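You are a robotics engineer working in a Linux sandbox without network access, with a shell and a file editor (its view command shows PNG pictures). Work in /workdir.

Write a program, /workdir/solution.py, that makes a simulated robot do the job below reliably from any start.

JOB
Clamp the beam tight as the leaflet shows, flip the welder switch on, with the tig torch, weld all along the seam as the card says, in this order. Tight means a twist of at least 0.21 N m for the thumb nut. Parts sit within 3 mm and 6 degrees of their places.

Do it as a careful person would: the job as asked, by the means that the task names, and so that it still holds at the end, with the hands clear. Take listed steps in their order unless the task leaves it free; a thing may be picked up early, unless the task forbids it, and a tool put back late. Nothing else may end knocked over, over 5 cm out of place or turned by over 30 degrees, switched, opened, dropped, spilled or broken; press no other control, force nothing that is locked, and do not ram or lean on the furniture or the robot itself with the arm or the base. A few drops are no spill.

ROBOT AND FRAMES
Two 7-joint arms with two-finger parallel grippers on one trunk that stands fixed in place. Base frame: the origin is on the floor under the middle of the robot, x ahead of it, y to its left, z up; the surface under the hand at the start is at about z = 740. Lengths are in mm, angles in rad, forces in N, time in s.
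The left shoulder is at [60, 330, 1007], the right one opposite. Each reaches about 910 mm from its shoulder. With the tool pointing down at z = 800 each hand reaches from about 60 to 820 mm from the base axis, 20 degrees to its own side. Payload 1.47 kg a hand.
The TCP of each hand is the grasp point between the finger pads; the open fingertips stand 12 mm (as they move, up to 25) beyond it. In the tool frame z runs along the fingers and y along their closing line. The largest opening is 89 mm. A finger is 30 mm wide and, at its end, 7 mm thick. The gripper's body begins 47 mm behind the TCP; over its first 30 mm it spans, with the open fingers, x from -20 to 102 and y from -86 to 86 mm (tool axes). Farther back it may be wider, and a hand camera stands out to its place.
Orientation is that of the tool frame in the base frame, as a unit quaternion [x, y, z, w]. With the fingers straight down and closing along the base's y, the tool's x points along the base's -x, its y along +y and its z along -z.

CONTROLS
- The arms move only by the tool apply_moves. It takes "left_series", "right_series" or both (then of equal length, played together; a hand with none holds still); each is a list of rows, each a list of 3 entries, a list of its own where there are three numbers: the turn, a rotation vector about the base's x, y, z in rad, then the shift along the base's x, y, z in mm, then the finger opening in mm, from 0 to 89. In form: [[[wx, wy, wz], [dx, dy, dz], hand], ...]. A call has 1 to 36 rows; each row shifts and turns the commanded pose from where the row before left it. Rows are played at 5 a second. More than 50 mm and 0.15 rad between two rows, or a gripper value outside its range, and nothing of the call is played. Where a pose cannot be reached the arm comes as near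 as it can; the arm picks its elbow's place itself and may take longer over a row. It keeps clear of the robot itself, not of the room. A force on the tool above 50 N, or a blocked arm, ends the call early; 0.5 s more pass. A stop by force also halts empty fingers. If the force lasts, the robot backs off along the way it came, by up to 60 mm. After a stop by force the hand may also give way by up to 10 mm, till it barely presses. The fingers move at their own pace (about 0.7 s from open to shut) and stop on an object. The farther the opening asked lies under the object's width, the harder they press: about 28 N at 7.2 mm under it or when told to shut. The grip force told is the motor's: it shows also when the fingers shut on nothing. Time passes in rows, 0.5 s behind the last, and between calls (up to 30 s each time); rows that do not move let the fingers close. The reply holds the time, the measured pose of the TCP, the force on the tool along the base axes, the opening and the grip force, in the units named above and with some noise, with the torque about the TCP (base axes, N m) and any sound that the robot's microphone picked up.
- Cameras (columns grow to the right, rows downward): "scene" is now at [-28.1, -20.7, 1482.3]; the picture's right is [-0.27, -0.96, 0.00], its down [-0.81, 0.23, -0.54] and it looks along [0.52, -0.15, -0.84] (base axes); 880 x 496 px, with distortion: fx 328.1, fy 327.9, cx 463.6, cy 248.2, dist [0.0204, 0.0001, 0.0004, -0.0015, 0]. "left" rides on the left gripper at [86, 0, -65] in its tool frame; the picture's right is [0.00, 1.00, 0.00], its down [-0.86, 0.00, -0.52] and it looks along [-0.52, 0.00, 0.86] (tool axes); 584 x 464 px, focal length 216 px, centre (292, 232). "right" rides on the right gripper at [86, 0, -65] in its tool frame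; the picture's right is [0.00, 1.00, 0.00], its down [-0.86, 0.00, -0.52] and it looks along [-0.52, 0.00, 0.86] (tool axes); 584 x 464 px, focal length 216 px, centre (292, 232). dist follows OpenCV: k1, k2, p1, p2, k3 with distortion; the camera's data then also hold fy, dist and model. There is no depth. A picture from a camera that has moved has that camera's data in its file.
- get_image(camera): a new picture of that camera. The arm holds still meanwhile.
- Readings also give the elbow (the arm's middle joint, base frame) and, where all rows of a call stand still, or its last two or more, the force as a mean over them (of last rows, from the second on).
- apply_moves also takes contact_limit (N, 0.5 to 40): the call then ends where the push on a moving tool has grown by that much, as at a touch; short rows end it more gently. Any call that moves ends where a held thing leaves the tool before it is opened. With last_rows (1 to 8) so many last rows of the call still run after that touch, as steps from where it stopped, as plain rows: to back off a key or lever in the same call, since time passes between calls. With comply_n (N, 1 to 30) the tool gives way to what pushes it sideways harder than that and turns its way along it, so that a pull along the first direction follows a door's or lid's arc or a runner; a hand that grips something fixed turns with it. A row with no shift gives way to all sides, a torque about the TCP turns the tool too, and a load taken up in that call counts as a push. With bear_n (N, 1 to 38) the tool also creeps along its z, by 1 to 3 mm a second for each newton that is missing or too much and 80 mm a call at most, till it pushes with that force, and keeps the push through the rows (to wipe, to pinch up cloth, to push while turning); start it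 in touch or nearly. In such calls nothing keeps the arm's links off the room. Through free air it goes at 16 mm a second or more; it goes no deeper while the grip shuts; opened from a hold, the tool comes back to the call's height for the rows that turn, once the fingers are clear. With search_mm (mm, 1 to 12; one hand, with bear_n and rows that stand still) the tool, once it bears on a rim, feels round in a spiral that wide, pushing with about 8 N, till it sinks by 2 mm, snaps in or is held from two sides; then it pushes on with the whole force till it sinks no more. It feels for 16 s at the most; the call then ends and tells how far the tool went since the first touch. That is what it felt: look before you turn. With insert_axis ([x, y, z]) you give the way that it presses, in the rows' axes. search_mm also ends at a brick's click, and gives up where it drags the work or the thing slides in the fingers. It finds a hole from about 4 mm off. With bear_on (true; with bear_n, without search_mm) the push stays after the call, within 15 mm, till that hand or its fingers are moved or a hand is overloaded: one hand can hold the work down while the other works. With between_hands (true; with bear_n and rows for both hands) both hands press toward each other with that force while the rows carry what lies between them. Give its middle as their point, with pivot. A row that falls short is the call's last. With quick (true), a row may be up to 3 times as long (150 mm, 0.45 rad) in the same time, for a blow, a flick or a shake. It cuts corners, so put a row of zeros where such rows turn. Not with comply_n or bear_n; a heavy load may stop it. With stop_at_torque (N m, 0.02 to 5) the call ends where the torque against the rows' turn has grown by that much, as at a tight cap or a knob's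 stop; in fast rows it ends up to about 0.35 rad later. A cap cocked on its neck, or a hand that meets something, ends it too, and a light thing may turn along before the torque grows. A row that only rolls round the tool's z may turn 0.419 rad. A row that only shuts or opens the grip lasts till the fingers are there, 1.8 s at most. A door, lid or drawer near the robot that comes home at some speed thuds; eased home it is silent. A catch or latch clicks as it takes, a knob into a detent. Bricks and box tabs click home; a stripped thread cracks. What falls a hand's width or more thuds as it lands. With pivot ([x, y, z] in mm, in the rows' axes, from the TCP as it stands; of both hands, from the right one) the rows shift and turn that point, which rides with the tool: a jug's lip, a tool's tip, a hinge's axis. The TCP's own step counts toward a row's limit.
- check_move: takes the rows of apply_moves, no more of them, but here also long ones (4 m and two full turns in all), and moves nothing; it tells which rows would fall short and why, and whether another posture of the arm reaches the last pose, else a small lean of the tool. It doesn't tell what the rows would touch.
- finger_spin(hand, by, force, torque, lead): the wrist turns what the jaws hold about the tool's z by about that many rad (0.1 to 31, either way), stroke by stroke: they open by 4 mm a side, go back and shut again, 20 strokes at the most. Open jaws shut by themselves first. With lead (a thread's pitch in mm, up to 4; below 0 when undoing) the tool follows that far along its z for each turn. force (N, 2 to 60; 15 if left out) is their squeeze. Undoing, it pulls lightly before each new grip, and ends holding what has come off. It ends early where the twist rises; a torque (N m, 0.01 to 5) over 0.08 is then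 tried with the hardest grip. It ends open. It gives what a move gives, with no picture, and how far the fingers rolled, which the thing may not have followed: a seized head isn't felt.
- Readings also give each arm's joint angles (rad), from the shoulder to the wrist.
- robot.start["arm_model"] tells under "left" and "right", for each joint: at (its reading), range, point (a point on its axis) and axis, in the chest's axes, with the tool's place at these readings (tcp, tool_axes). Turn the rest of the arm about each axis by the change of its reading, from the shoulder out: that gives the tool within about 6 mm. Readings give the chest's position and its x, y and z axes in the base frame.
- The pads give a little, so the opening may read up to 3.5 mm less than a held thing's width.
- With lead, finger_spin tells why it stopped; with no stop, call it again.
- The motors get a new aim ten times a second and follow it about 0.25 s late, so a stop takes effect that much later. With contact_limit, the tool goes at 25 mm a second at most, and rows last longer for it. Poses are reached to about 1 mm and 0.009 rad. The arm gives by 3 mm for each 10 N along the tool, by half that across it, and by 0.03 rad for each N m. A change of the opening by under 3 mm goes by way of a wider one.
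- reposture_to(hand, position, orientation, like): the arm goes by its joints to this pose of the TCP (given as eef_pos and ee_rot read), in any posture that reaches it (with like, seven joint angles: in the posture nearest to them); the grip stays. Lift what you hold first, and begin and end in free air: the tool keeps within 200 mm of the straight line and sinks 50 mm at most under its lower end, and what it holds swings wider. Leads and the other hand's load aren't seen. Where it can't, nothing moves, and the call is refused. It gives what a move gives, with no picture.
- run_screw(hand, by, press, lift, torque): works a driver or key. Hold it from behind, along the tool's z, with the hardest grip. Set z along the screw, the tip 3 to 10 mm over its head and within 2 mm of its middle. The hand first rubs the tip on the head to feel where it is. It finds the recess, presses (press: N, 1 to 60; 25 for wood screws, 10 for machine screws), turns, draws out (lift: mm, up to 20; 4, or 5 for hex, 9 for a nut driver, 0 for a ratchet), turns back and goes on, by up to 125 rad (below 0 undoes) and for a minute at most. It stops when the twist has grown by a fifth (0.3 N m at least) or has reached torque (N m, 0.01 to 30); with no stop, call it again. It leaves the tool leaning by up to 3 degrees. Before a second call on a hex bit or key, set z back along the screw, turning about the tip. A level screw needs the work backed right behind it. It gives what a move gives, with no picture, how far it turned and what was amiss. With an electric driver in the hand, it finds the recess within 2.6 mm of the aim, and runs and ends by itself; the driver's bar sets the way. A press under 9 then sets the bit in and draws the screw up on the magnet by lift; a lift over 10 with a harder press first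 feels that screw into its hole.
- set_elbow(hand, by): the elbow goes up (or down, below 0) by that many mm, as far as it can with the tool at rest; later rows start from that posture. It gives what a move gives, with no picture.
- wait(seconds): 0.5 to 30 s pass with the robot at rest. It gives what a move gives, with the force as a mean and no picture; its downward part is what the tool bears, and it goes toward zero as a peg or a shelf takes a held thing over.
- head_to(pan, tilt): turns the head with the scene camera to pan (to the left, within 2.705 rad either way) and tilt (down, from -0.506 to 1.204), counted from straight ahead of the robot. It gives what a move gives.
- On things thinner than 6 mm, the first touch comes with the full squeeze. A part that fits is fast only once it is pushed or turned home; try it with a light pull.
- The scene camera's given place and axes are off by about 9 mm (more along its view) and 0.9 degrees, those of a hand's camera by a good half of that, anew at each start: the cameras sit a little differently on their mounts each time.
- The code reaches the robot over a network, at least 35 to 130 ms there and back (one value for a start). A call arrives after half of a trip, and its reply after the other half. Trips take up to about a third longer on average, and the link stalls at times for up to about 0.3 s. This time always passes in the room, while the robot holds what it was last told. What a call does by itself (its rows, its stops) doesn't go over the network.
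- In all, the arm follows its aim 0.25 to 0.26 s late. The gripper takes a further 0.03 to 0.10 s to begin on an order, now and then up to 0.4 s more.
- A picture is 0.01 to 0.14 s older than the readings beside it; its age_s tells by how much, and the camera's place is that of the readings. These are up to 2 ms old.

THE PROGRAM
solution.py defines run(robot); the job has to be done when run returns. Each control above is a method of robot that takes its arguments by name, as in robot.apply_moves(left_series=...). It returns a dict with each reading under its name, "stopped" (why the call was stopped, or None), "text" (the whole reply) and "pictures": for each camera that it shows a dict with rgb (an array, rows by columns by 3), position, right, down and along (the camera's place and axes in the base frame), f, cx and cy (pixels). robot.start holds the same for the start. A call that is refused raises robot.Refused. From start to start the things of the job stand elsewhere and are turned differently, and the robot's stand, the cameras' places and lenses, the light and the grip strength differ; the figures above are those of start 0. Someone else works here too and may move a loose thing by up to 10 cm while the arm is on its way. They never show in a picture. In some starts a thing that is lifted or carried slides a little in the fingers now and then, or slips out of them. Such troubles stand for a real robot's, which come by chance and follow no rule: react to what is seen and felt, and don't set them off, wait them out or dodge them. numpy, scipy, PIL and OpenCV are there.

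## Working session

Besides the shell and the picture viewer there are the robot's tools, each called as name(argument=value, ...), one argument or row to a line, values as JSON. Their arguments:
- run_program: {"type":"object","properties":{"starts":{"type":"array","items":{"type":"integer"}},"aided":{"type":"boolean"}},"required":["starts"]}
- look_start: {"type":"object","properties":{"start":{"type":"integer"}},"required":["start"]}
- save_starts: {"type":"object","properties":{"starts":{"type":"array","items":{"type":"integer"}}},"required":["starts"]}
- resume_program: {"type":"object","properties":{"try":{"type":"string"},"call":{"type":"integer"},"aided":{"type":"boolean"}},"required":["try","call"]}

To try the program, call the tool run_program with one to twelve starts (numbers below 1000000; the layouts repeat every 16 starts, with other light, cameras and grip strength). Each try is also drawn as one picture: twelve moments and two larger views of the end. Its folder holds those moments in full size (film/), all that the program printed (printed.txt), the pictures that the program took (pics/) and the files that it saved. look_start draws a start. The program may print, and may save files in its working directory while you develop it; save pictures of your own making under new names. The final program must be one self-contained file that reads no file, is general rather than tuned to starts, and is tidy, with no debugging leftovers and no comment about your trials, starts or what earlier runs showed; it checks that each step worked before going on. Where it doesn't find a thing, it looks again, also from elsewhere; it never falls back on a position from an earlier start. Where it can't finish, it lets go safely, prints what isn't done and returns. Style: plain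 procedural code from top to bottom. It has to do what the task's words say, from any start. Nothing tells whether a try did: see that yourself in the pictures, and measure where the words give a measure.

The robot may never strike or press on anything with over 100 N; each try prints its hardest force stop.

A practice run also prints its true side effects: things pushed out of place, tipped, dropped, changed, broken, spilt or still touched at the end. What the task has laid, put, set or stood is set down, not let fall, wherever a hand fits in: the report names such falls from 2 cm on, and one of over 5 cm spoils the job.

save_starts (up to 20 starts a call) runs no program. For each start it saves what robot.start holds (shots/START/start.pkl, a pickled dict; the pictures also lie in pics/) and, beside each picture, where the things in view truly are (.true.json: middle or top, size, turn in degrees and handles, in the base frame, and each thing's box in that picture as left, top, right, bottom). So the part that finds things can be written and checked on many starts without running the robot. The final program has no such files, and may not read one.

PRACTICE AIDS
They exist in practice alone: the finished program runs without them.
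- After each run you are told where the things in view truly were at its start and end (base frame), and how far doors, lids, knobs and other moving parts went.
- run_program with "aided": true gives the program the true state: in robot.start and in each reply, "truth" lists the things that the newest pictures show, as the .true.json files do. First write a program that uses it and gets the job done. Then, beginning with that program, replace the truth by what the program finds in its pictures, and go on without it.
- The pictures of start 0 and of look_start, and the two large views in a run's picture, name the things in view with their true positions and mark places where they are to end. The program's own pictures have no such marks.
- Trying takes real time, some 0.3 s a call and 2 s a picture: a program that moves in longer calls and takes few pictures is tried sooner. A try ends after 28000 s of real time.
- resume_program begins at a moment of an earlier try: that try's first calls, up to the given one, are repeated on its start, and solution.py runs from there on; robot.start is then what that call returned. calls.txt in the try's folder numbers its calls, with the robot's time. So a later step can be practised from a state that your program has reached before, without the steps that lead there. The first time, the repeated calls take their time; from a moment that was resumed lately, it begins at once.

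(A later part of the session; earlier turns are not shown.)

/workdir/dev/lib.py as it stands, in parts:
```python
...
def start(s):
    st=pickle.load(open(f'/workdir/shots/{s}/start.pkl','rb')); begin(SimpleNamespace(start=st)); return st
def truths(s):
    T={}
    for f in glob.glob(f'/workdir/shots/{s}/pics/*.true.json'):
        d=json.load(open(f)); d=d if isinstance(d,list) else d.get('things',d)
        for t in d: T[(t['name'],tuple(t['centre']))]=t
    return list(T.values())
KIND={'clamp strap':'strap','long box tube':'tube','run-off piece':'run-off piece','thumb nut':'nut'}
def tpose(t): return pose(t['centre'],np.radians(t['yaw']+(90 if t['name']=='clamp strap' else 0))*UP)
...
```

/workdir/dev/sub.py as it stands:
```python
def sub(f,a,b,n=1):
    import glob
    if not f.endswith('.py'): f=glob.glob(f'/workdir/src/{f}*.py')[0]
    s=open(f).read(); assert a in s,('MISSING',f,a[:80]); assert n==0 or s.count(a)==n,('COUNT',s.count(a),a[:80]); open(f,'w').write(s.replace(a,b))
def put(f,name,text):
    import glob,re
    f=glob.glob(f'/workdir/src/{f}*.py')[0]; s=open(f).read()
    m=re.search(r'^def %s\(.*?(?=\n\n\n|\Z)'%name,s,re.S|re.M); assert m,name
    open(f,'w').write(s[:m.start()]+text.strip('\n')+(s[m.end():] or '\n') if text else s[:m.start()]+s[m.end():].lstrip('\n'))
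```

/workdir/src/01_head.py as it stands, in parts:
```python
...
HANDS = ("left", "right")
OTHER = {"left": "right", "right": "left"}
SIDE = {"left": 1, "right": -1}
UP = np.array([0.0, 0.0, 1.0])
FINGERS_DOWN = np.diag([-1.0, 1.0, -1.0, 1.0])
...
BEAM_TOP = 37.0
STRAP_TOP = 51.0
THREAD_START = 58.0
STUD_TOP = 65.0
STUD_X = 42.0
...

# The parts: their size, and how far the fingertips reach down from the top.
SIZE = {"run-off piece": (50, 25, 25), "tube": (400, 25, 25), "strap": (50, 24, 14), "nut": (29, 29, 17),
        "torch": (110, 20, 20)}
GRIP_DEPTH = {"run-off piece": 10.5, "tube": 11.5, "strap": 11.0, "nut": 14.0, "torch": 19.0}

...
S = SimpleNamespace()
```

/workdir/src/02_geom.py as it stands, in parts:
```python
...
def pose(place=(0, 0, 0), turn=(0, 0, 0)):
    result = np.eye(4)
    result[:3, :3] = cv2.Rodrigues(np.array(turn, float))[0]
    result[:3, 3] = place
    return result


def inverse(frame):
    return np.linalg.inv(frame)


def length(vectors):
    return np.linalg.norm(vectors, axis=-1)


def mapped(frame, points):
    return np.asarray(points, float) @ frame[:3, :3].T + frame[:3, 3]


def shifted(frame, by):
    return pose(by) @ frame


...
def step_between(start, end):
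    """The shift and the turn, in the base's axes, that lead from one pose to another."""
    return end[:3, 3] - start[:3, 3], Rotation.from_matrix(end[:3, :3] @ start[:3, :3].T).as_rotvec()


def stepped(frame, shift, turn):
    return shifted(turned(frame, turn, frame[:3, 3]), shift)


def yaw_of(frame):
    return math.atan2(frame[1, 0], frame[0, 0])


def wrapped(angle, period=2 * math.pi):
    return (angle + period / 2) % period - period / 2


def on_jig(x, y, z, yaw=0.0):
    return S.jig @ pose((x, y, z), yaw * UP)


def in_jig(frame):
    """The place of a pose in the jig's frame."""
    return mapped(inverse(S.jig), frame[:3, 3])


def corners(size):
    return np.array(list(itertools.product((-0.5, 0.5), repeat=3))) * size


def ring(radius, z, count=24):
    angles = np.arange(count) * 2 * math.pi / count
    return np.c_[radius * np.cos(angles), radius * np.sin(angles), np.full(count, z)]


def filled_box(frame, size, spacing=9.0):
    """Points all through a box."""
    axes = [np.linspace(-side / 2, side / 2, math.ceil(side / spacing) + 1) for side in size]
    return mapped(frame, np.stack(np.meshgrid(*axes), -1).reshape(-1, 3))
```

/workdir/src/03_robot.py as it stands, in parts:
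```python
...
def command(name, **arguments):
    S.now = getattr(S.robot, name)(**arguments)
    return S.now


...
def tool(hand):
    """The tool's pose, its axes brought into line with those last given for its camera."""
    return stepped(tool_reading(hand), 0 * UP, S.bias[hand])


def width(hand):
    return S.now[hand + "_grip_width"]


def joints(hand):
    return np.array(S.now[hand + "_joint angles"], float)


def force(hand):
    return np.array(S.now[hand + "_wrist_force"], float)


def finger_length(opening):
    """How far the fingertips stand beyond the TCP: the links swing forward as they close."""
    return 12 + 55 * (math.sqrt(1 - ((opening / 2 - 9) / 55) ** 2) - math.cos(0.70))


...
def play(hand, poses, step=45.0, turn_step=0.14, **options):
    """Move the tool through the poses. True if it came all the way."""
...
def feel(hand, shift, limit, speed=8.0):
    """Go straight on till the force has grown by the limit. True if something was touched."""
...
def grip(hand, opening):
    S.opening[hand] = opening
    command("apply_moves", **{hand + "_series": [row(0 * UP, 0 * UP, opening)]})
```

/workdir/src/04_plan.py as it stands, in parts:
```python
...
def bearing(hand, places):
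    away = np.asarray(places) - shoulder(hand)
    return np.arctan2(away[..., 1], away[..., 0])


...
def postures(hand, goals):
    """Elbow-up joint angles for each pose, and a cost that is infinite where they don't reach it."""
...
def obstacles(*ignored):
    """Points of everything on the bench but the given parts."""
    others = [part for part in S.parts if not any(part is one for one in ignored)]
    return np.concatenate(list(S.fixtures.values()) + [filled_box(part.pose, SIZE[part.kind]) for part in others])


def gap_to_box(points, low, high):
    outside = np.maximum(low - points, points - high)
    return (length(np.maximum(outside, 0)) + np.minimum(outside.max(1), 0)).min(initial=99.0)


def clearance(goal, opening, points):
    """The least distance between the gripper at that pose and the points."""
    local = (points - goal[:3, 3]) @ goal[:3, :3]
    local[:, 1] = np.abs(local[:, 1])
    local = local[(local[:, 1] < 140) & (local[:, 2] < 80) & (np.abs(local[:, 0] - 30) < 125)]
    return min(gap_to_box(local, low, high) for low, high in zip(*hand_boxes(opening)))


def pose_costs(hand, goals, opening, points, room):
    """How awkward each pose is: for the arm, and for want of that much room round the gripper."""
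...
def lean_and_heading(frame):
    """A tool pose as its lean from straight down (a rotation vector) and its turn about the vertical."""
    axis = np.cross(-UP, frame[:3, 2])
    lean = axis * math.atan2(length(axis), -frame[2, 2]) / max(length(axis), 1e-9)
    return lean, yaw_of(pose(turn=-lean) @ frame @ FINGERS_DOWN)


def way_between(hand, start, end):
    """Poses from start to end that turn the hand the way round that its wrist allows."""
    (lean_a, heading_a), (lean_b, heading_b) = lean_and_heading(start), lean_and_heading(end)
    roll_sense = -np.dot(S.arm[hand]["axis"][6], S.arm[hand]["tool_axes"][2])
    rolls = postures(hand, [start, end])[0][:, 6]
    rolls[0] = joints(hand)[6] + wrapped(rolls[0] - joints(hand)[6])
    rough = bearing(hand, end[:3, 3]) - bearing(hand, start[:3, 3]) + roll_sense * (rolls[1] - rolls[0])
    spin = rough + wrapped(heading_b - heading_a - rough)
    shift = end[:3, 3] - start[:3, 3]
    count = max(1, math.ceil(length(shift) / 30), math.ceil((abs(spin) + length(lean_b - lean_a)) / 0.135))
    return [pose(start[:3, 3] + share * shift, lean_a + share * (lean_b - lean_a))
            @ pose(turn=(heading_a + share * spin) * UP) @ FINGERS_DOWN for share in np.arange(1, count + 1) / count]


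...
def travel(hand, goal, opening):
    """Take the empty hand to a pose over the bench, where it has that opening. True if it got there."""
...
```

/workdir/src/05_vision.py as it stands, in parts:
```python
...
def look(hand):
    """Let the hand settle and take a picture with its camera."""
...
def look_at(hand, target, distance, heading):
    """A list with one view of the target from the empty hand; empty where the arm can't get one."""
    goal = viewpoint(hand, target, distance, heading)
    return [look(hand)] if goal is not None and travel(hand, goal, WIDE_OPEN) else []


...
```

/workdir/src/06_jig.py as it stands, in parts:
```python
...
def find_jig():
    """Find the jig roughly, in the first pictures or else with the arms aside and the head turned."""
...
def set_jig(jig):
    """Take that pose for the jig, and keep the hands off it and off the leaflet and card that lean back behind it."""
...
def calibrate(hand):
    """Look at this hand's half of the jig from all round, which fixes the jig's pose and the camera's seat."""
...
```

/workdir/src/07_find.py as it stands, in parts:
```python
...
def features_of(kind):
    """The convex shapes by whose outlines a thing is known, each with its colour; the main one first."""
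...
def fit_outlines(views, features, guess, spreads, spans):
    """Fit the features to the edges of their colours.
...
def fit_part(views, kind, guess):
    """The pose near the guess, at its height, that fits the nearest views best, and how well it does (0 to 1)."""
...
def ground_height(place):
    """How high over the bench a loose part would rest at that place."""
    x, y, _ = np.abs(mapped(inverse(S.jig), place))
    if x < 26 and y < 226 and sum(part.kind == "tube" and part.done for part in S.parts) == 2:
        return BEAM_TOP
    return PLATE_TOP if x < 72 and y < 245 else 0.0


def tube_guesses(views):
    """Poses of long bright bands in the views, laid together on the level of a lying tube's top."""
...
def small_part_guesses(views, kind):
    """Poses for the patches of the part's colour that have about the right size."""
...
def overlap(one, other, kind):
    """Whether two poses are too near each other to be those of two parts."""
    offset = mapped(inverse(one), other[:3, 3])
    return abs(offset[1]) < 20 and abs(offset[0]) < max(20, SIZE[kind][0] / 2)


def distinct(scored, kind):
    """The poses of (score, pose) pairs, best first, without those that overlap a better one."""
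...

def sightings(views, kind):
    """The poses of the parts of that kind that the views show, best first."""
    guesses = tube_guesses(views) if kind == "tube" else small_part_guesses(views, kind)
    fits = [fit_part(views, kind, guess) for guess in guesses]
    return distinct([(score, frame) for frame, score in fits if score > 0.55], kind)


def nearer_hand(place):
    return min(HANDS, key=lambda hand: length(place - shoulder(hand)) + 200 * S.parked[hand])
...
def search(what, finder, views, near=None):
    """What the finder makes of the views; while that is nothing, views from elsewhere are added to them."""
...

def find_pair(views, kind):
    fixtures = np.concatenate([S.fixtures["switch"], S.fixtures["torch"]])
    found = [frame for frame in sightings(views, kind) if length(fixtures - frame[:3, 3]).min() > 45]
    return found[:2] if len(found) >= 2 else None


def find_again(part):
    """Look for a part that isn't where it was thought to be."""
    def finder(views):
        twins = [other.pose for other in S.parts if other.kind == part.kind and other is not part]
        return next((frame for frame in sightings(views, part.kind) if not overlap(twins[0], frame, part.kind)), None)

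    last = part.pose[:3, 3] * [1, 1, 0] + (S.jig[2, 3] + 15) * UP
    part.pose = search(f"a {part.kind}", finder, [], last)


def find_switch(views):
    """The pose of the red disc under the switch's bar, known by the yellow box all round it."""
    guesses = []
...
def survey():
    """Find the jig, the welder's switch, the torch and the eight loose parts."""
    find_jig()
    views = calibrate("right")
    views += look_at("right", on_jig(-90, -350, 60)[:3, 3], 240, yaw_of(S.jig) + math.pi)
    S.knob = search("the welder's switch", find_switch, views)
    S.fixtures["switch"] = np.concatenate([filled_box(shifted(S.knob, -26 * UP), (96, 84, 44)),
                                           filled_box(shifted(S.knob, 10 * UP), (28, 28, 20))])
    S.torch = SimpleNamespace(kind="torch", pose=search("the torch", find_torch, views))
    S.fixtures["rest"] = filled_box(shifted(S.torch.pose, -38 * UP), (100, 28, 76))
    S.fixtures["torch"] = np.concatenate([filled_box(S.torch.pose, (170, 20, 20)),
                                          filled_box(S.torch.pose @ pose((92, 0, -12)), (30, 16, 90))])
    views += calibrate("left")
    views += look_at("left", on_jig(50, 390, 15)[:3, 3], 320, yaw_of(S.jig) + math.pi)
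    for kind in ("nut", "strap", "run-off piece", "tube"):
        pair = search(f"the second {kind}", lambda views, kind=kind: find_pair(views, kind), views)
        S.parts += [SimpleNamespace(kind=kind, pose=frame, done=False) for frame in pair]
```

View /workdir/v/a.png

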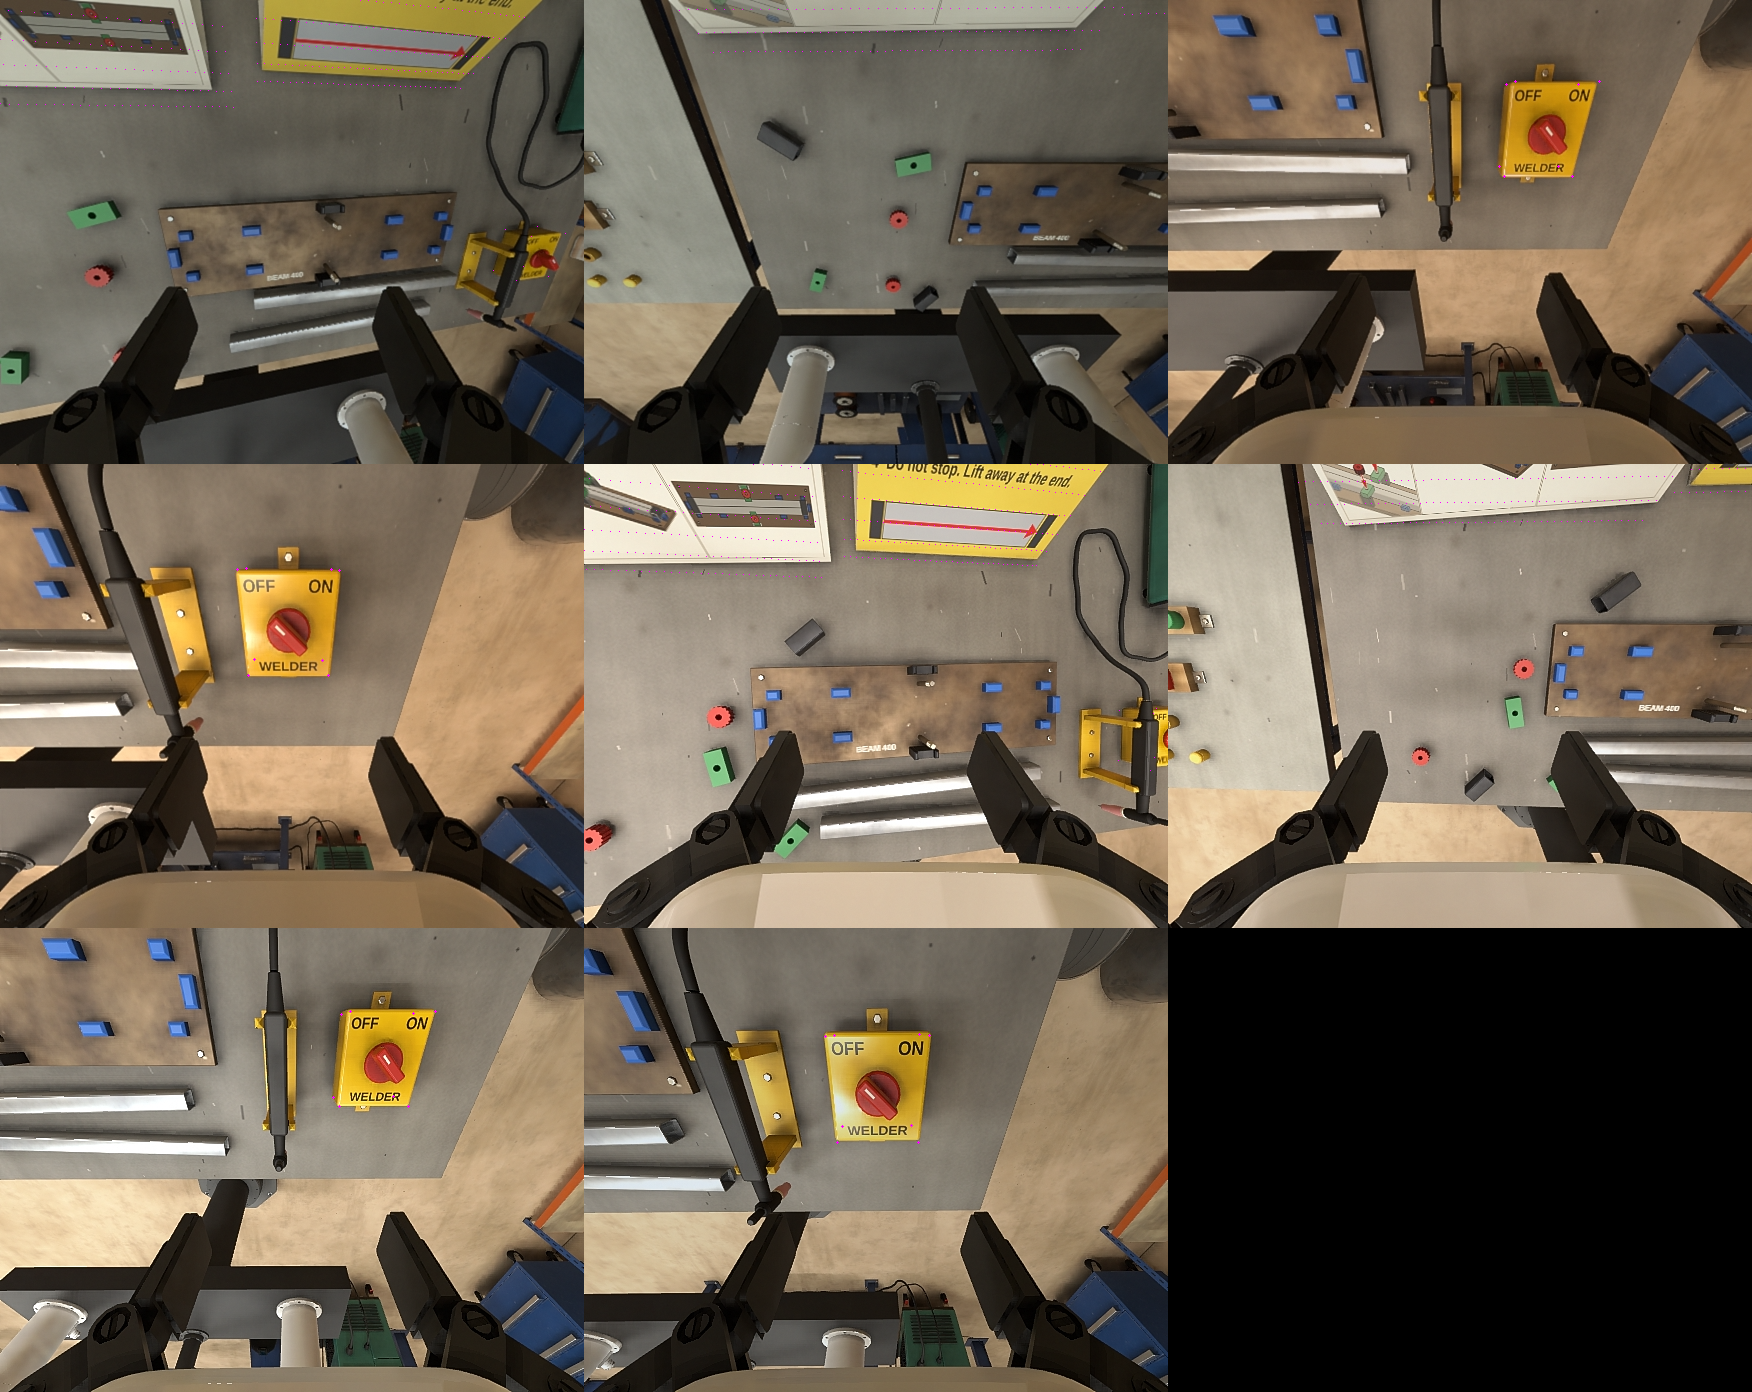

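```bash
cd /workdir/dev && python3 - <<'E'
from sub import *
sub('07','on_jig(-90, -350, 60)[:3, 3], 240','on_jig(-120, -400, 60)[:3, 3], 240')
sub('01','''        "torch": (110, 20, 20)}
GRIP_DEPTH = {"run-off piece": 10.5, "tube": 11.5, "strap": 11.0, "nut": 14.0, "torch": 19.0}''','''        "switch": (40, 12, 20), "torch": (110, 20, 20)}
GRIP_DEPTH = {"run-off piece": 10.5, "tube": 11.5, "strap": 11.0, "nut": 14.0, "switch": 16.0, "torch": 19.0}''')
sub('01','# The parts: their size','# The things to be gripped: their size')
put('04','way_between','''
def winding(hand, frames, rolls):
    """The hand's heading at these poses and wrist angles, counted on over full turns (up to a constant)."""
    return bearing(hand, frames[..., :3, 3]) - np.dot(S.arm[hand]["axis"][6], S.arm[hand]["tool_axes"][2]) * rolls


def way_between(hand, start, end):
    """Poses from start to end that turn the hand the way round that its wrist allows."""
    (lean_a, heading_a), (lean_b, heading_b) = lean_and_heading(start), lean_and_heading(end)
    rolls = postures(hand, [start, end])[0][:, 6]
    rolls[0] = joints(hand)[6] + wrapped(rolls[0] - joints(hand)[6])
    rough = np.diff(winding(hand, np.array([start, end]), rolls))[0]
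    spin = rough + wrapped(heading_b - heading_a - rough)
    shift = end[:3, 3] - start[:3, 3]
    count = max(1, math.ceil(length(shift) / 30), math.ceil((abs(spin) + length(lean_b - lean_a)) / 0.135))
    return [pose(start[:3, 3] + share * shift, lean_a + share * (lean_b - lean_a))
            @ pose(turn=(heading_a + share * spin) * UP) @ FINGERS_DOWN for share in np.arange(1, count + 1) / count]
''')
put('07','sightings','''
def sightings(views, kind):
    """The poses of the parts of that kind that the views show, best first."""
    guesses = tube_guesses(views) if kind == "tube" else small_part_guesses(views, kind)
    look_alikes = np.concatenate([S.fixtures["switch"], S.fixtures["torch"]])
    fits = [fit_part(views, kind, guess) for guess in guesses if length(look_alikes - guess[:3, 3]).min() > 45]
    return distinct([(score, frame) for frame, score in fits if score > 0.55], kind)
''')
put('07','find_pair','''
def find_pair(views, kind):
    found = sightings(views, kind)
    return found[:2] if len(found) >= 2 else None
''')
put('07','find_again','''
def find_again(part):
    """Look for a part that isn't where it was thought to be."""
    twin = next(other for other in S.parts if other.kind == part.kind and other is not part)
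    last = part.pose[:3, 3] * [1, 1, 0] + (S.jig[2, 3] + 15) * UP

    def finder(views):
        found = [frame for frame in sightings(views, part.kind) if not overlap(twin.pose, frame, part.kind)]
        return found[0] if found and len(views) > 1 else None

    part.pose = search(f"a {part.kind}", finder, [], last)
''')
E
cat > ../src/08_handle.py <<'E'
# ---------------------------------------------------------------- choosing a grasp

def grasps(kind):
    """Ways to hold a thing across its width, as poses of the tool in its frame, and what each costs."""
    pad = filled_box(pose((finger_length(SIZE[kind][1]) - 10) * UP), (30, 0, 20), 1.0)
    offsets = {"tube": (0, -12, 12, -23, 23), "strap": (0, -5, 5)}.get(kind, (0,))
    frames, costs = [], []
    for pitch, offset in itertools.product(np.radians(range(-50, 51, 10)), offsets):
        frame = pose(turn=(0, pitch, 0)) @ FINGERS_DOWN
        x, _, z = mapped(frame, pad).T
        top = z.min() + GRIP_DEPTH[kind]
        frames.append(shifted(frame, (offset - x[z <= top].mean(), 0, SIZE[kind][2] / 2 - top)))
        costs.append(abs(pitch) + 3 * pitch ** 2 + abs(offset) / 30)
    return np.array(frames), np.array(costs)


def stand_ins(kind, frame, leeway):
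    """Poses that serve for the given one, by the part's symmetry or a turn within the leeway, and their costs."""
    yaws = np.radians(range(0, 360, 30 if kind == "nut" else 180))
    changes = list(itertools.product(yaws, (0, -0.5, 0.5, -1, 1) if any(leeway) else (0,)))
    frames = [frame @ pose(turn=yaw * UP) @ pose(turn=share * np.array(leeway)) for yaw, share in changes]
    return np.array(frames), np.array([3 + 3 * abs(share) if share else 0 for _, share in changes])


def rate_grasps(hand, frames, holds, opening, points, room):
    """The cost and the hand's winding for each grasp (rows) of the part at each pose (columns)."""
    goals = (frames @ holds[:, None]).reshape(-1, 4, 4)
    windings = winding(hand, goals, postures(hand, goals)[0][:, 6])
    return pose_costs(hand, goals, opening, points, room).reshape(len(holds), -1), windings.reshape(len(holds), -1)


def plan_move(part, source, target):
    """The cheapest way for one hand to take the part from the source pose to the target pose."""
    kind, points, plans = part.kind, obstacles(part), []
    holds, hold_costs = grasps(kind)
    sources, source_costs = stand_ins(kind, source, (0, 0, 0.4 * (kind in ("run-off piece", "strap"))))
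    targets, target_costs = stand_ins(kind, target, (0.26 * (kind == "tube"), 0, 0))
    for hand in HANDS:
        leaving, winding_after = rate_grasps(hand, targets, holds, SIZE[kind][1] + 7, points, 3)
        for margin in (22, 10) if np.isfinite(leaving).any() else ():
            taking, winding_before = rate_grasps(hand, sources, holds, SIZE[kind][1] + margin, points, 8)
            spin = np.abs(winding_after[:, None] - winding_before[..., None])
            costs = (hold_costs[:, None, None] + (taking + source_costs)[..., None] + (leaving + target_costs)[:, None]
                     + 0.15 * spin + 30 * (spin > 2) * (kind == "tube") + (margin < 22) + 0.7 * S.parked[hand])
            h, s, t = np.unravel_index(costs.argmin(), costs.shape)
            plans.append(SimpleNamespace(part=part, hand=hand, grasp=holds[h], source=sources[s], target=targets[t],
                                         opening=SIZE[kind][1] + margin, cost=costs.min(), final=True))
    return min(plans, key=lambda plan: plan.cost, default=SimpleNamespace(cost=math.inf))


def plan_next_move(part, target):
    """A move to the target; where that is awkward, a move to a spot on the jig from which it is easy."""
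    best = plan_move(part, part.pose, target)
    if best.cost > 8 and part.kind != "tube":
        for y, yaw in itertools.product((-168, -62, 62, 168), (0, math.pi / 2)):
            spot = on_jig(0, y, ground_height(on_jig(0, y, 0)[:3, 3]) + SIZE[part.kind][2] / 2, yaw)
            plan = plan_move(part, part.pose, spot)
            plan.final = False
            plan.cost += 3 + (plan_move(part, spot, target).cost if plan.cost < best.cost else 0)
            best = min(best, plan, key=lambda option: option.cost)
    if best.cost == math.inf:
        raise RuntimeError(f"a {part.kind} is out of reach")
    return best


# ---------------------------------------------------------------- taking, carrying and letting go

def backed_off(frame):
    return frame @ pose(-55 * UP)


def holding(plan):
    return abs(width(plan.hand) - SIZE[plan.part.kind][1]) < 4


def close_on(plan):
    """From just above it, put the fingers round the thing and shut them. True if they hold it."""
    hand, goal = plan.hand, plan.source @ plan.grasp
    play(hand, [goal @ pose(-28 * UP)], step=15)
    if play(hand, [goal], step=4, contact_limit=6):
        grip(hand, 0)
        if holding(plan):
            S.held = plan
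            return True
        grip(hand, plan.opening)
    play(hand, [backed_off(goal)], step=15)
    return False


def fit_in_hand(plan, view):
    """The grasp as the view shows it; between the pads the thing can slide two ways and tip."""
    guess = view.tool @ inverse(plan.grasp)
    frame, score = fit_outlines([view], features_of(plan.part.kind), guess, (5, 0.5, 5, 0, 0.1, 0.01), (10, 5, 2))
    return inverse(frame) @ view.tool, score


def take(plan):
    """Go to the part, see that it is still there, and grip it. True if the hand holds it."""
    hand, part = plan.hand, plan.part
    if not travel(hand, backed_off(plan.source @ plan.grasp), plan.opening):
        return False
    seen, score = fit_part([look(hand)], part.kind, part.pose)
    shift, turn = step_between(part.pose, seen)
    if score < 0.45 or length(shift) > 8 or length(turn) > 0.15:
        return False
    plan.source, part.pose = stepped(plan.source, shift, turn), seen
    if not close_on(plan):
        return False
    plan.first_fit = fit_in_hand(plan, look(hand))[0]
    return True


def check_hold(plan):
    """Allow for any way that the thing has slid in the fingers. False if it is gone from them."""
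    view = look(plan.hand)
    if not holding(plan):
        return False
    fit, score = fit_in_hand(plan, view)
    slide = fit @ inverse(plan.first_fit)
    shift, turn = step_between(np.eye(4), slide)
    if score > 0.4 and (length(shift) > 1.5 or length(turn) > 0.04):
        plan.grasp, plan.first_fit = slide @ plan.grasp, fit
    return True


def carry(plan, goal):
    """Carry the held thing to above that pose, no higher than the way needs. True if it got there."""
    hand, half, points = plan.hand, np.array(SIZE[plan.part.kind]) / 2, obstacles(plan.part)

    def clear(frame):
        held = frame @ inverse(plan.grasp)
        return (mapped(held, corners(2 * half))[:, 2].min() > S.jig[2, 3] + 35
                and gap_to_box(mapped(inverse(held), points), -half, half) > 9 and clearance(frame, width(hand), points) > 9)

    way = np.array([S.aim[hand]] + way_between(hand, S.aim[hand], goal @ plan.grasp))
    for frame in way:
        while not clear(frame):
            frame[2, 3] += 3
    way[:, 2, 3] = maximum_filter1d(way[:, 2, 3], 3)
    arrived = play(hand, way[:1], step=12) and play(hand, way[1:])
    return arrived or (holding(plan) and not S.now["stopped"] and play(hand, way[-1:]))


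def held_pose(plan):
    return tool(plan.hand) @ inverse(plan.grasp)


def let_go(plan):
    """Open the fingers a little and draw the hand back."""
    plan.part.pose, S.held = held_pose(plan), None
    grip(plan.hand, SIZE[plan.part.kind][1] + 7)
    play(plan.hand, [backed_off(S.aim[plan.hand])], step=14)


# ---------------------------------------------------------------- seating the parts

def lower(plan, start, slack):
    """Feel the part down to its target from that high above it. True once it is within the slack of its height.

    Where it lands short, it follows a sideways push, or else tries all round that spot.
    """
    hand, offset = plan.hand, 0 * UP
    around = iter(np.concatenate([ring(1.7, 0, 6), ring(3.3, 0, 10)]))
    for attempt in range(17):
        goal = shifted(plan.target @ plan.grasp, offset)
        play(hand, [shifted(goal, max(start, S.aim[hand][2, 3] - goal[2, 3]) * UP), shifted(goal, start * UP)],
             step=5, contact_limit=8)
        command("wait", seconds=0.5)
        unloaded = force(hand)
        feel(hand, (goal[2, 3] - S.aim[hand][2, 3] - 4) * UP, 6)
        push, short = (force(hand) - unloaded) * [1, 1, 0], tool(hand)[2, 3] - goal[2, 3]
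        if short < slack or not holding(plan):
            return holding(plan)
        play(hand, [shifted(S.aim[hand], max(start - short, 3) * UP)], step=5)
        if not check_hold(plan):
            return False
        offset = offset + push / length(push) if length(push) > 2.5 and attempt < 4 else next(around, 0 * UP)
    return False


def seat_run_off_piece(plan):
    """Down between the locators, then out against the end stop, which leaves the tubes all the room there is."""
    outward = S.jig[:3, 1] * np.sign(in_jig(plan.target)[1])
    plan.target = shifted(plan.target, -2 * outward)
    if not lower(plan, 17, 2.5):
        return False
    play(plan.hand, [shifted(S.aim[plan.hand], 1.5 * UP)])
    feel(plan.hand, 4 * outward, 3, speed=4)
    feel(plan.hand, -3 * UP, 3, speed=4)
    return True


def seat_tube(plan):
    """One end first, against its run-off piece; then level, over to the far side, and down."""
    hand, side, across = plan.hand, SIDE[plan.hand], S.jig[:3, 0]
    toward_end = side * S.jig[:3, 1]
    level = shifted(plan.target, 5 * UP - 3 * across)
    raised_middle = shifted(level, (52.5 - in_jig(level)[2]) * UP - 8 * toward_end)
    slanted = stepped(raised_middle, 0 * UP, -0.07 * side * across) @ plan.grasp
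    above = shifted(slanted, (S.aim[hand][2, 3] - slanted[2, 3]) * UP)
    if not play(hand, [above, slanted], step=5, turn_step=0.025, contact_limit=5):
        return False
    if not feel(hand, 20 * toward_end, 2.5, speed=6):
        return False
    level = shifted(level, ((S.aim[hand] - slanted)[:3, 3] @ toward_end - 9) * toward_end)
    play(hand, [level @ plan.grasp], step=3, turn_step=0.01, contact_limit=8)
    if feel(hand, 6 * across, 3, speed=4):
        play(hand, [shifted(S.aim[hand], -0.4 * across)])
    feel(hand, (plan.target[2, 3] - held_pose(plan)[2, 3] - 5) * UP, 6)
    return held_pose(plan)[2, 3] - plan.target[2, 3] < 4


def seat(plan):
    """Put the held part on its target. True if it went all the way down."""
    kind = plan.part.kind
    if not plan.final:
        return lower(plan, 5, 4)
    if kind == "run-off piece":
        return seat_run_off_piece(plan)
    if kind == "tube":
        return seat_tube(plan)
    return lower(plan, STUD_TOP + 3 - in_jig(plan.target)[2] + SIZE[kind][2] / 2, 2.5)


def tube_lies_home(plan):
    """Press on the tube's middle with the fingertips: its top must be at the beam's height."""
    hand, over = plan.hand, plan.target @ plan.grasp
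    tips = mapped(over, corners((30, 16, 0)) + finger_length(2) * UP)
    touching = shifted(over, (S.jig[2, 3] + BEAM_TOP - tips[:, 2].min()) * UP)
    grip(hand, 2)
    touched = play(hand, [shifted(touching, 28 * UP)], step=15) and feel(hand, -33 * UP, 6, speed=12)
    home = touched and abs(tool(hand)[2, 3] - touching[2, 3]) < 3
    play(hand, [shifted(S.aim[hand], 5 * UP), backed_off(touching)], step=20)
    return home


def lies_home(plan, place):
    """Whether the part that was let go is seen, or felt, to be in its place."""
    kind = plan.part.kind
    if kind == "tube":
        return tube_lies_home(plan)
    seen, score = fit_part([look(plan.hand)], kind, place)
    shift, turn = step_between(place, seen)
    return score > 0.4 and length(shift) < 2.8 and length(turn) < math.radians(5)


def install(kind, place, release_height=0.0):
    """Bring the handier of the loose parts of that kind to its place, letting go that high over it."""
    target = shifted(place, release_height * UP)
    loose = [part for part in S.parts if part.kind == kind and not part.done]
    part = min(loose, key=lambda one: plan_move(one, one.pose, target).cost + length((one.pose - place)[:3, 3]) / 200)
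    for _ in range(8):
        plan = plan_next_move(part, target)
        if take(plan):
            seated = carry(plan, plan.target) and check_hold(plan) and seat(plan)
            let_go(plan)
            if seated and not plan.final:
                part.pose = plan.target
                continue
            if seated and lies_home(plan, place):
                part.pose, part.done = place, True
                return
        find_again(part)
    raise RuntimeError(f"a {kind} won't go into its place")


def lay_in_parts():
    """The parts in the leaflet's order. The second tube leaves no room for a finger, so it slides down the last bit."""
    for y in (-213.4, 213.4):
        install("run-off piece", on_jig(0, y, 24.5))
    install("tube", on_jig(13.0, 0, 24.5, math.pi / 2))
    install("tube", on_jig(-12.4, 0, 24.5, math.pi / 2), GRIP_DEPTH["tube"] + 0.5)
    for x in (STUD_X, -STUD_X):
        install("strap", on_jig(x, 0, STRAP_TOP - SIZE["strap"][2] / 2))
    for x in (STUD_X, -STUD_X):
        install("nut", on_jig(x, 0, THREAD_START + SIZE["nut"][2] / 2))
E
cat >> lib.py <<'E'
def world(s):
    """S filled in from the truth of a saved start"""
    start(s); T=[]
    for k in [x for x in list(range(32))+[44,60,76,92] if x%16==s%16]:
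        for t in truths(k):
            if not any(t['name']==u['name'] and length(np.array(t['centre'])-u['centre'])<15 for u in T): T.append(t)
    j=[t for t in T if t['name']=='beam jig'][0]; set_jig(pose([*j['centre'][:2],740]))
    S.parts=[SimpleNamespace(kind=KIND[t['name']],pose=tpose(t),done=False) for t in T if t['name'] in KIND]
    for p in S.parts: p.pose[2,3]=740+SIZE[p.kind][2]/2
    set_switch(on_jig(-65,-440,48)); set_torch(on_jig(-78,-325,76,np.pi))
    S.parked={'left':False,'right':True}
E
python3 - <<'E'
from sub import *
put('07','survey','''
def set_switch(knob):
    S.knob = knob
    S.fixtures["switch"] = np.concatenate([filled_box(shifted(knob, -26 * UP), (96, 84, 44)),
                                           filled_box(shifted(knob, 10 * UP), (28, 28, 20))])


def set_torch(frame):
    S.torch = SimpleNamespace(kind="torch", pose=frame)
    S.fixtures["rest"] = filled_box(shifted(frame, -38 * UP), (100, 28, 76))
    S.fixtures["torch"] = np.concatenate([filled_box(frame, (170, 20, 20)),
                                          filled_box(frame @ pose((92, 0, -12)), (30, 16, 90))])


def survey():
    """Find the jig, the welder's switch, the torch and the eight loose parts."""
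    find_jig()
    views = calibrate("right")
    views += look_at("right", on_jig(-120, -400, 60)[:3, 3], 240, yaw_of(S.jig) + math.pi)
    set_switch(search("the welder's switch", find_switch, views))
    set_torch(search("the torch", find_torch, views))
    views += calibrate("left")
    views += look_at("left", on_jig(50, 390, 15)[:3, 3], 320, yaw_of(S.jig) + math.pi)
    for kind in ("nut", "strap", "run-off piece", "tube"):
        pair = search(f"the second {kind}", lambda views, kind=kind: find_pair(views, kind), views)
        S.parts += [SimpleNamespace(kind=kind, pose=frame, done=False) for frame in pair]
''')
E
cat > tplan.py <<'E'
import lib
from lib import *
def install(kind,place,release_height=0.):
    target=shifted(place,release_height*UP); t=time.time()
    loose=[p for p in S.parts if p.kind==kind and not p.done]
    if not loose: print('   none',kind); return
    part=min(loose,key=lambda one: plan_move(one,one.pose,target).cost+length((one.pose-place)[:3,3])/200)
    for _ in range(3):
        try: p=plan_next_move(part,target)
        except RuntimeError as e: print('FAIL',e,end=' '); break
        pitch=np.degrees(np.arcsin(-p.grasp[0,2]))
        sk=np.degrees(wrapped(yaw_of(p.source)-yaw_of(part.pose),np.pi)) if kind!='nut' else 0; roll=np.degrees(np.arccos(p.target[2,2].clip(-1,1)))
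        print('%s%s %.1f p%d'%(kind[:2],p.hand[0].upper(),p.cost,round(pitch))+(' x%d'%p.grasp[0,3] if kind=='tube' else '')+(' sk%d'%sk if abs(sk)>1 else '')+(' ro%d'%roll if roll>1 else '')+(' narrow' if p.opening-SIZE[kind][1]<20 else '')+('' if p.final else ' via%d'%in_jig(p.target)[1]),end=' | ')
        S.parked={p.hand:False,OTHER[p.hand]:True}; part.pose=p.target
        if p.final: break
    part.pose=place; part.done=True
lib.install=install
for s in map(int,sys.argv[1:]):
    world(s); t=time.time(); print(s,end=': '); lay_in_parts(); print('%.0fs'%(time.time()-t))
E
nproc; export OMP_NUM_THREADS=1; seq 0 15 | xargs -P 4 -n 1 sh -c 'python3 tplan.py $0 2>&1 | tail -3'
```

```text
2
3: ruL 1.1 p-20 | ruL 0.3 p0 | tuL 1.0 p-10 x-25 | tuL 1.7 p-10 x-25 | stL 0.3 p0 | stL 0.3 p0 | nuL 0.1 p0 | nuL 0.0 p0 | 17s
1: ruL 0.3 p0 | ruL 0.3 p0 | tuL 1.0 p-10 x-25 | tuL 1.7 p-10 x-25 | stL 0.3 p0 | stL 0.2 p0 | nuL 0.0 p0 | nuL 0.0 p0 | 19s
0: ruR 0.9 p0 | ruL 1.0 p0 | tuL 1.0 p10 x25 | tuL 2.5 p20 x15 | stR 1.1 p0 | stR 0.2 p0 | nuR 0.0 p0 | nuR 0.0 p0 | 21s
2: ruL 2.8 p-30 | ruL 0.4 p0 | tuL 1.0 p-10 x-25 | tuL 1.7 p-10 x-25 | stL 0.3 p0 | stL 0.3 p-10 | nuL 0.0 p0 | nuL 0.9 p20 | 22s
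4: ruL 0.3 p0 | ruL 0.9 p-20 | tuL 1.0 p-10 x-25 | tuL 1.7 p-10 x-25 | stL 0.4 p0 | stL 0.4 p0 | nuL 0.1 p0 | nuL 0.0 p0 | 21s
5: ruL 0.2 p0 | ruL 0.2 p0 | tuL 1.1 p-10 x-25 | tuL 3.2 p-10 x-25 narrow | stL 0.5 p0 | stL 0.6 p-10 | nuL 0.0 p0 | nuL 0.0 p0 | 22s
7: ruR 1.0 p0 | ruR 0.7 p10 | tuR 1.0 p-10 x-25 | tuR 1.7 p-10 x-25 | stR 0.7 p10 | stR 0.3 p0 | nuR 0.0 p0 | nuR 0.8 p20 | 19s
6: ruL 0.7 p-10 | ruL 0.4 p0 | tuL 1.0 p-10 x-25 | tuL 1.7 p-10 x-25 | stL 0.3 p0 | stL 0.4 p-10 | nuL 0.0 p0 | nuL 0.3 p-10 | 23s
8: ruR 2.4 p-30 | ruL 0.9 p0 | tuL 1.1 p10 x25 | tuL 2.5 p-20 x-15 | stL 0.3 p0 | stL 0.4 p-10 | nuL 0.1 p0 | nuL 0.3 p-10 | 22s
9: ruR 1.1 p0 | ruL 0.9 p0 | tuL 1.3 p-10 x-25 | tuL 1.7 p-10 x-25 | stL 0.3 p0 | stL 0.3 p0 | nuL 0.0 p0 | nuL 0.0 p0 | 22s
11: ruL 0.4 p0 | ruL 0.3 p0 | tuL 1.0 p-10 x-25 | tuL 1.7 p-10 x-25 | stL 0.2 p0 | stL 0.3 p-10 | nuL 0.0 p0 | nuL 0.0 p0 | 20s
10: ruL 0.2 p0 | ruL 1.0 p-20 | tuL 1.3 p-10 x-25 | tuL 1.7 p-10 x-25 | stL 0.7 p0 | stL 0.3 p0 | nuL 0.0 p0 | nuL 0.0 p0 | 23s
12: ruL 12.5 p50 via-62 | ruR 1.7 p20 | ruL 1.2 p10 | tuL 7.5 p-10 x-25 ro14 | tuL 4.1 p-30 x-26 | stL 2.6 p-30 | stL 0.9 p10 | nuL 1.7 p30 | nuL 0.5 p10 | 16s
14: ruL 0.4 p0 | ruL 0.4 p-10 | tuL 1.0 p-10 x-25 | tuL 1.7 p-10 x-25 | stL 0.2 p0 | stL 0.3 p0 | nuL 0.0 p0 | nuL 0.0 p0 | 18s
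13: ruR 0.9 p0 | ruL 1.0 p0 | tuL 1.0 p10 x25 | tuL 1.7 p10 x25 | stL 0.4 p0 | stL 0.3 p-10 | nuL 0.0 p0 | nuL 0.0 p0 | 19s
15: ruR 1.0 p0 | ruL 1.0 p0 | tuL 1.1 p-10 x-25 | tuL 1.8 p-10 x-25 | stL 0.4 p10 | stL 0.2 p0 | nuL 0.0 p0 | nuL 0.3 p-10 | 18s
```

```bash
cd /workdir && ls runs dev; grep -n -i -B6 -A6 "click" runs/005_start6/printed.txt | cut -c1-220 | head -50; cat dev/weldpre.py | head -60; cat dev/bead.py | head -40
```

```text
dev:
bead.py
cal6.npy
lib.py
log.py
mont.py
sub.py
survey.py
survey2.py
t1.py
tfind.py
tplan.py
tri.py
tsw.py
weldpre.py
xlib.py

runs:
002_start6
003_start6
004_start6
005_start6
006_start6
007_start6
008_start6
010_start6
011_start0
011_start1
011_start10
011_start11
011_start12
011_start8
78-[-0.07, -0.44, 0.03] [1.0, 0.3, -1.3]
79-  TRUTH {'name': 'welder switch', 'centre': [400.0, -460.0, 791.0], 'handles': [[400.0, -460.0, 798.0]], 'moves': 'turns', 'axis': [0.0, 0.0, -1.0], 'pivot': [400.0, -460.0, 780.0], 'now': 58.3, 'shut_open': [0.0, 90.
80-[-0.14, -0.38, 0.05] [1.8, 0.2, 0.6]
81-  TRUTH {'name': 'welder switch', 'centre': [400.0, -460.0, 791.0], 'handles': [[400.0, -460.0, 798.0]], 'moves': 'turns', 'axis': [0.0, 0.0, -1.0], 'pivot': [400.0, -460.0, 780.0], 'now': 68.0, 'shut_open': [0.0, 90.
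82-[0.25, 0.36, -0.02] [0.4, 0.1, 1.1]
83-  TRUTH {'name': 'welder switch', 'centre': [400.0, -460.0, 791.0], 'handles': [[400.0, -460.0, 798.0]], 'moves': 'turns', 'axis': [0.0, 0.0, -1.0], 'pivot': [400.0, -460.0, 780.0], 'now': 77.8, 'shut_open': [0.0, 90.
84:   TEXT 506.4 ['heard: click']
85-[0.31, 0.33, 0.03] [-0.8, 0.5, 3.1]
86-  TRUTH {'name': 'welder switch', 'centre': [400.0, -460.0, 791.0], 'handles': [[400.0, -460.0, 798.0]], 'moves': 'turns', 'axis': [0.0, 0.0, -1.0], 'pivot': [400.0, -460.0, 780.0], 'now': 87.5, 'shut_open': [0.0, 90.
87-   TEXT 507.5 ['stopped in row 2 (right hand): the torque grew by the amount asked']
88-[0.14, 0.3, 0.81] [0.3, -0.8, 0.9]
89-  TRUTH {'name': 'welder switch', 'centre': [400.0, -460.0, 791.0], 'handles': [[400.0, -460.0, 798.0]], 'moves': 'turns', 'axis': [0.0, 0.0, -1.0], 'pivot': [400.0, -460.0, 780.0], 'now': 90.0, 'shut_open': [0.0, 90.
90-grip 40 -> 39.6 0.0 F [-0.3, 0.4, -0.1] T [0.03, 0.0, 0.03] p [ 400.4 -459.9  816.8] t 508.5
def pre(robot,look=True):
    global J,U,pi,Z,TIP
    init(robot)
    J=np.array([465,-20,740.]); U=np.array([0,0,1.]); pi=np.pi; Z=[0,0,0]; h='right'
    TIP=np.array([-107.5,0,73.5]); R=tool(pi/2)
    go(h,J+[0,-200,150],R,step=30); ft(h)
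    p=J+[0,199,37]-R@TIP
    go(h,p+40*U,R,step=30); ft(h); go(h,p+8*U,R); fine(h,p+8*U,R,.5); tr('tig torch')
    if look:
        snap('right','Rw0'); snap('left','Lw0')
        go('left',J+[-60,290,110],tool(-.9)); snap('left','Lw1')
        go('left',J+[-90,230,100],tool(-.3)); snap('left','Lw2')
    go('left',J+[-90,400,200],tool(-pi/2))
    play(h,[[Z,[0,0,-.5],0]]*30,contact_limit=1.5); print(pos(h),p); tr('tig torch')
def post():
    h='right'; go(h,pos(h)+60*U,None); tr('tig torch'); go(h,J+[-78,-325,170],tool(pi),step=30); snap('scene','sc')
    for k,y in enumerate((130,0,-130)):
        (rep if k==0 else go)('left',J+[-50,y,100],tool(pi)); snap('left',f'Lb{k}')

def paced(rr,step=49.9,**k):
    h='right'
    ll=[[Z,Z,89]]+[[Z,[0,0,step*(1 if i%4<2 else -1)],89] for i in range(len(rr)-2)]+[[Z,Z,89]]
    t=S['r']['time']
    r=S['robot'].apply_moves(right_series=rr,left_series=ll,contact_limit=8,**k); S['r']=r; sync(h); sync('left'); print('PACED',r['time']-t,extra(r),pos(h))
import sys; sys.path.insert(0,'/workdir/dev')
from tri import *
out=[]
for d in sys.argv[1:]:
  for k,y0 in enumerate((135,0,-135)):
    v=load(f'/workdir/runs/{d}/Lb{k}.pkl')
    ys=np.arange(y0+75,y0-75,-.1); xs=np.arange(7,-7,-.1)
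    P=np.stack(np.broadcast_arrays(xs[:,None],ys[None,:],37.5),-1)+J
    uv=proj(v,x[:7],P).astype(np.float32)
    im=cv2.remap(v['rgb'][:,:,::-1],uv[...,0],uv[...,1],cv2.INTER_CUBIC)
    for y in range(-200,201,20):
        if abs(y-y0)<75: cv2.putText(im,str(y),(int((y0+75-y)*10),14),0,.5,(0,0,255),1)
    out.append(im)
  out.append(np.zeros((8,im.shape[1],3),np.uint8))
cv2.imwrite('/workdir/v/a.png',np.vstack(out))
```

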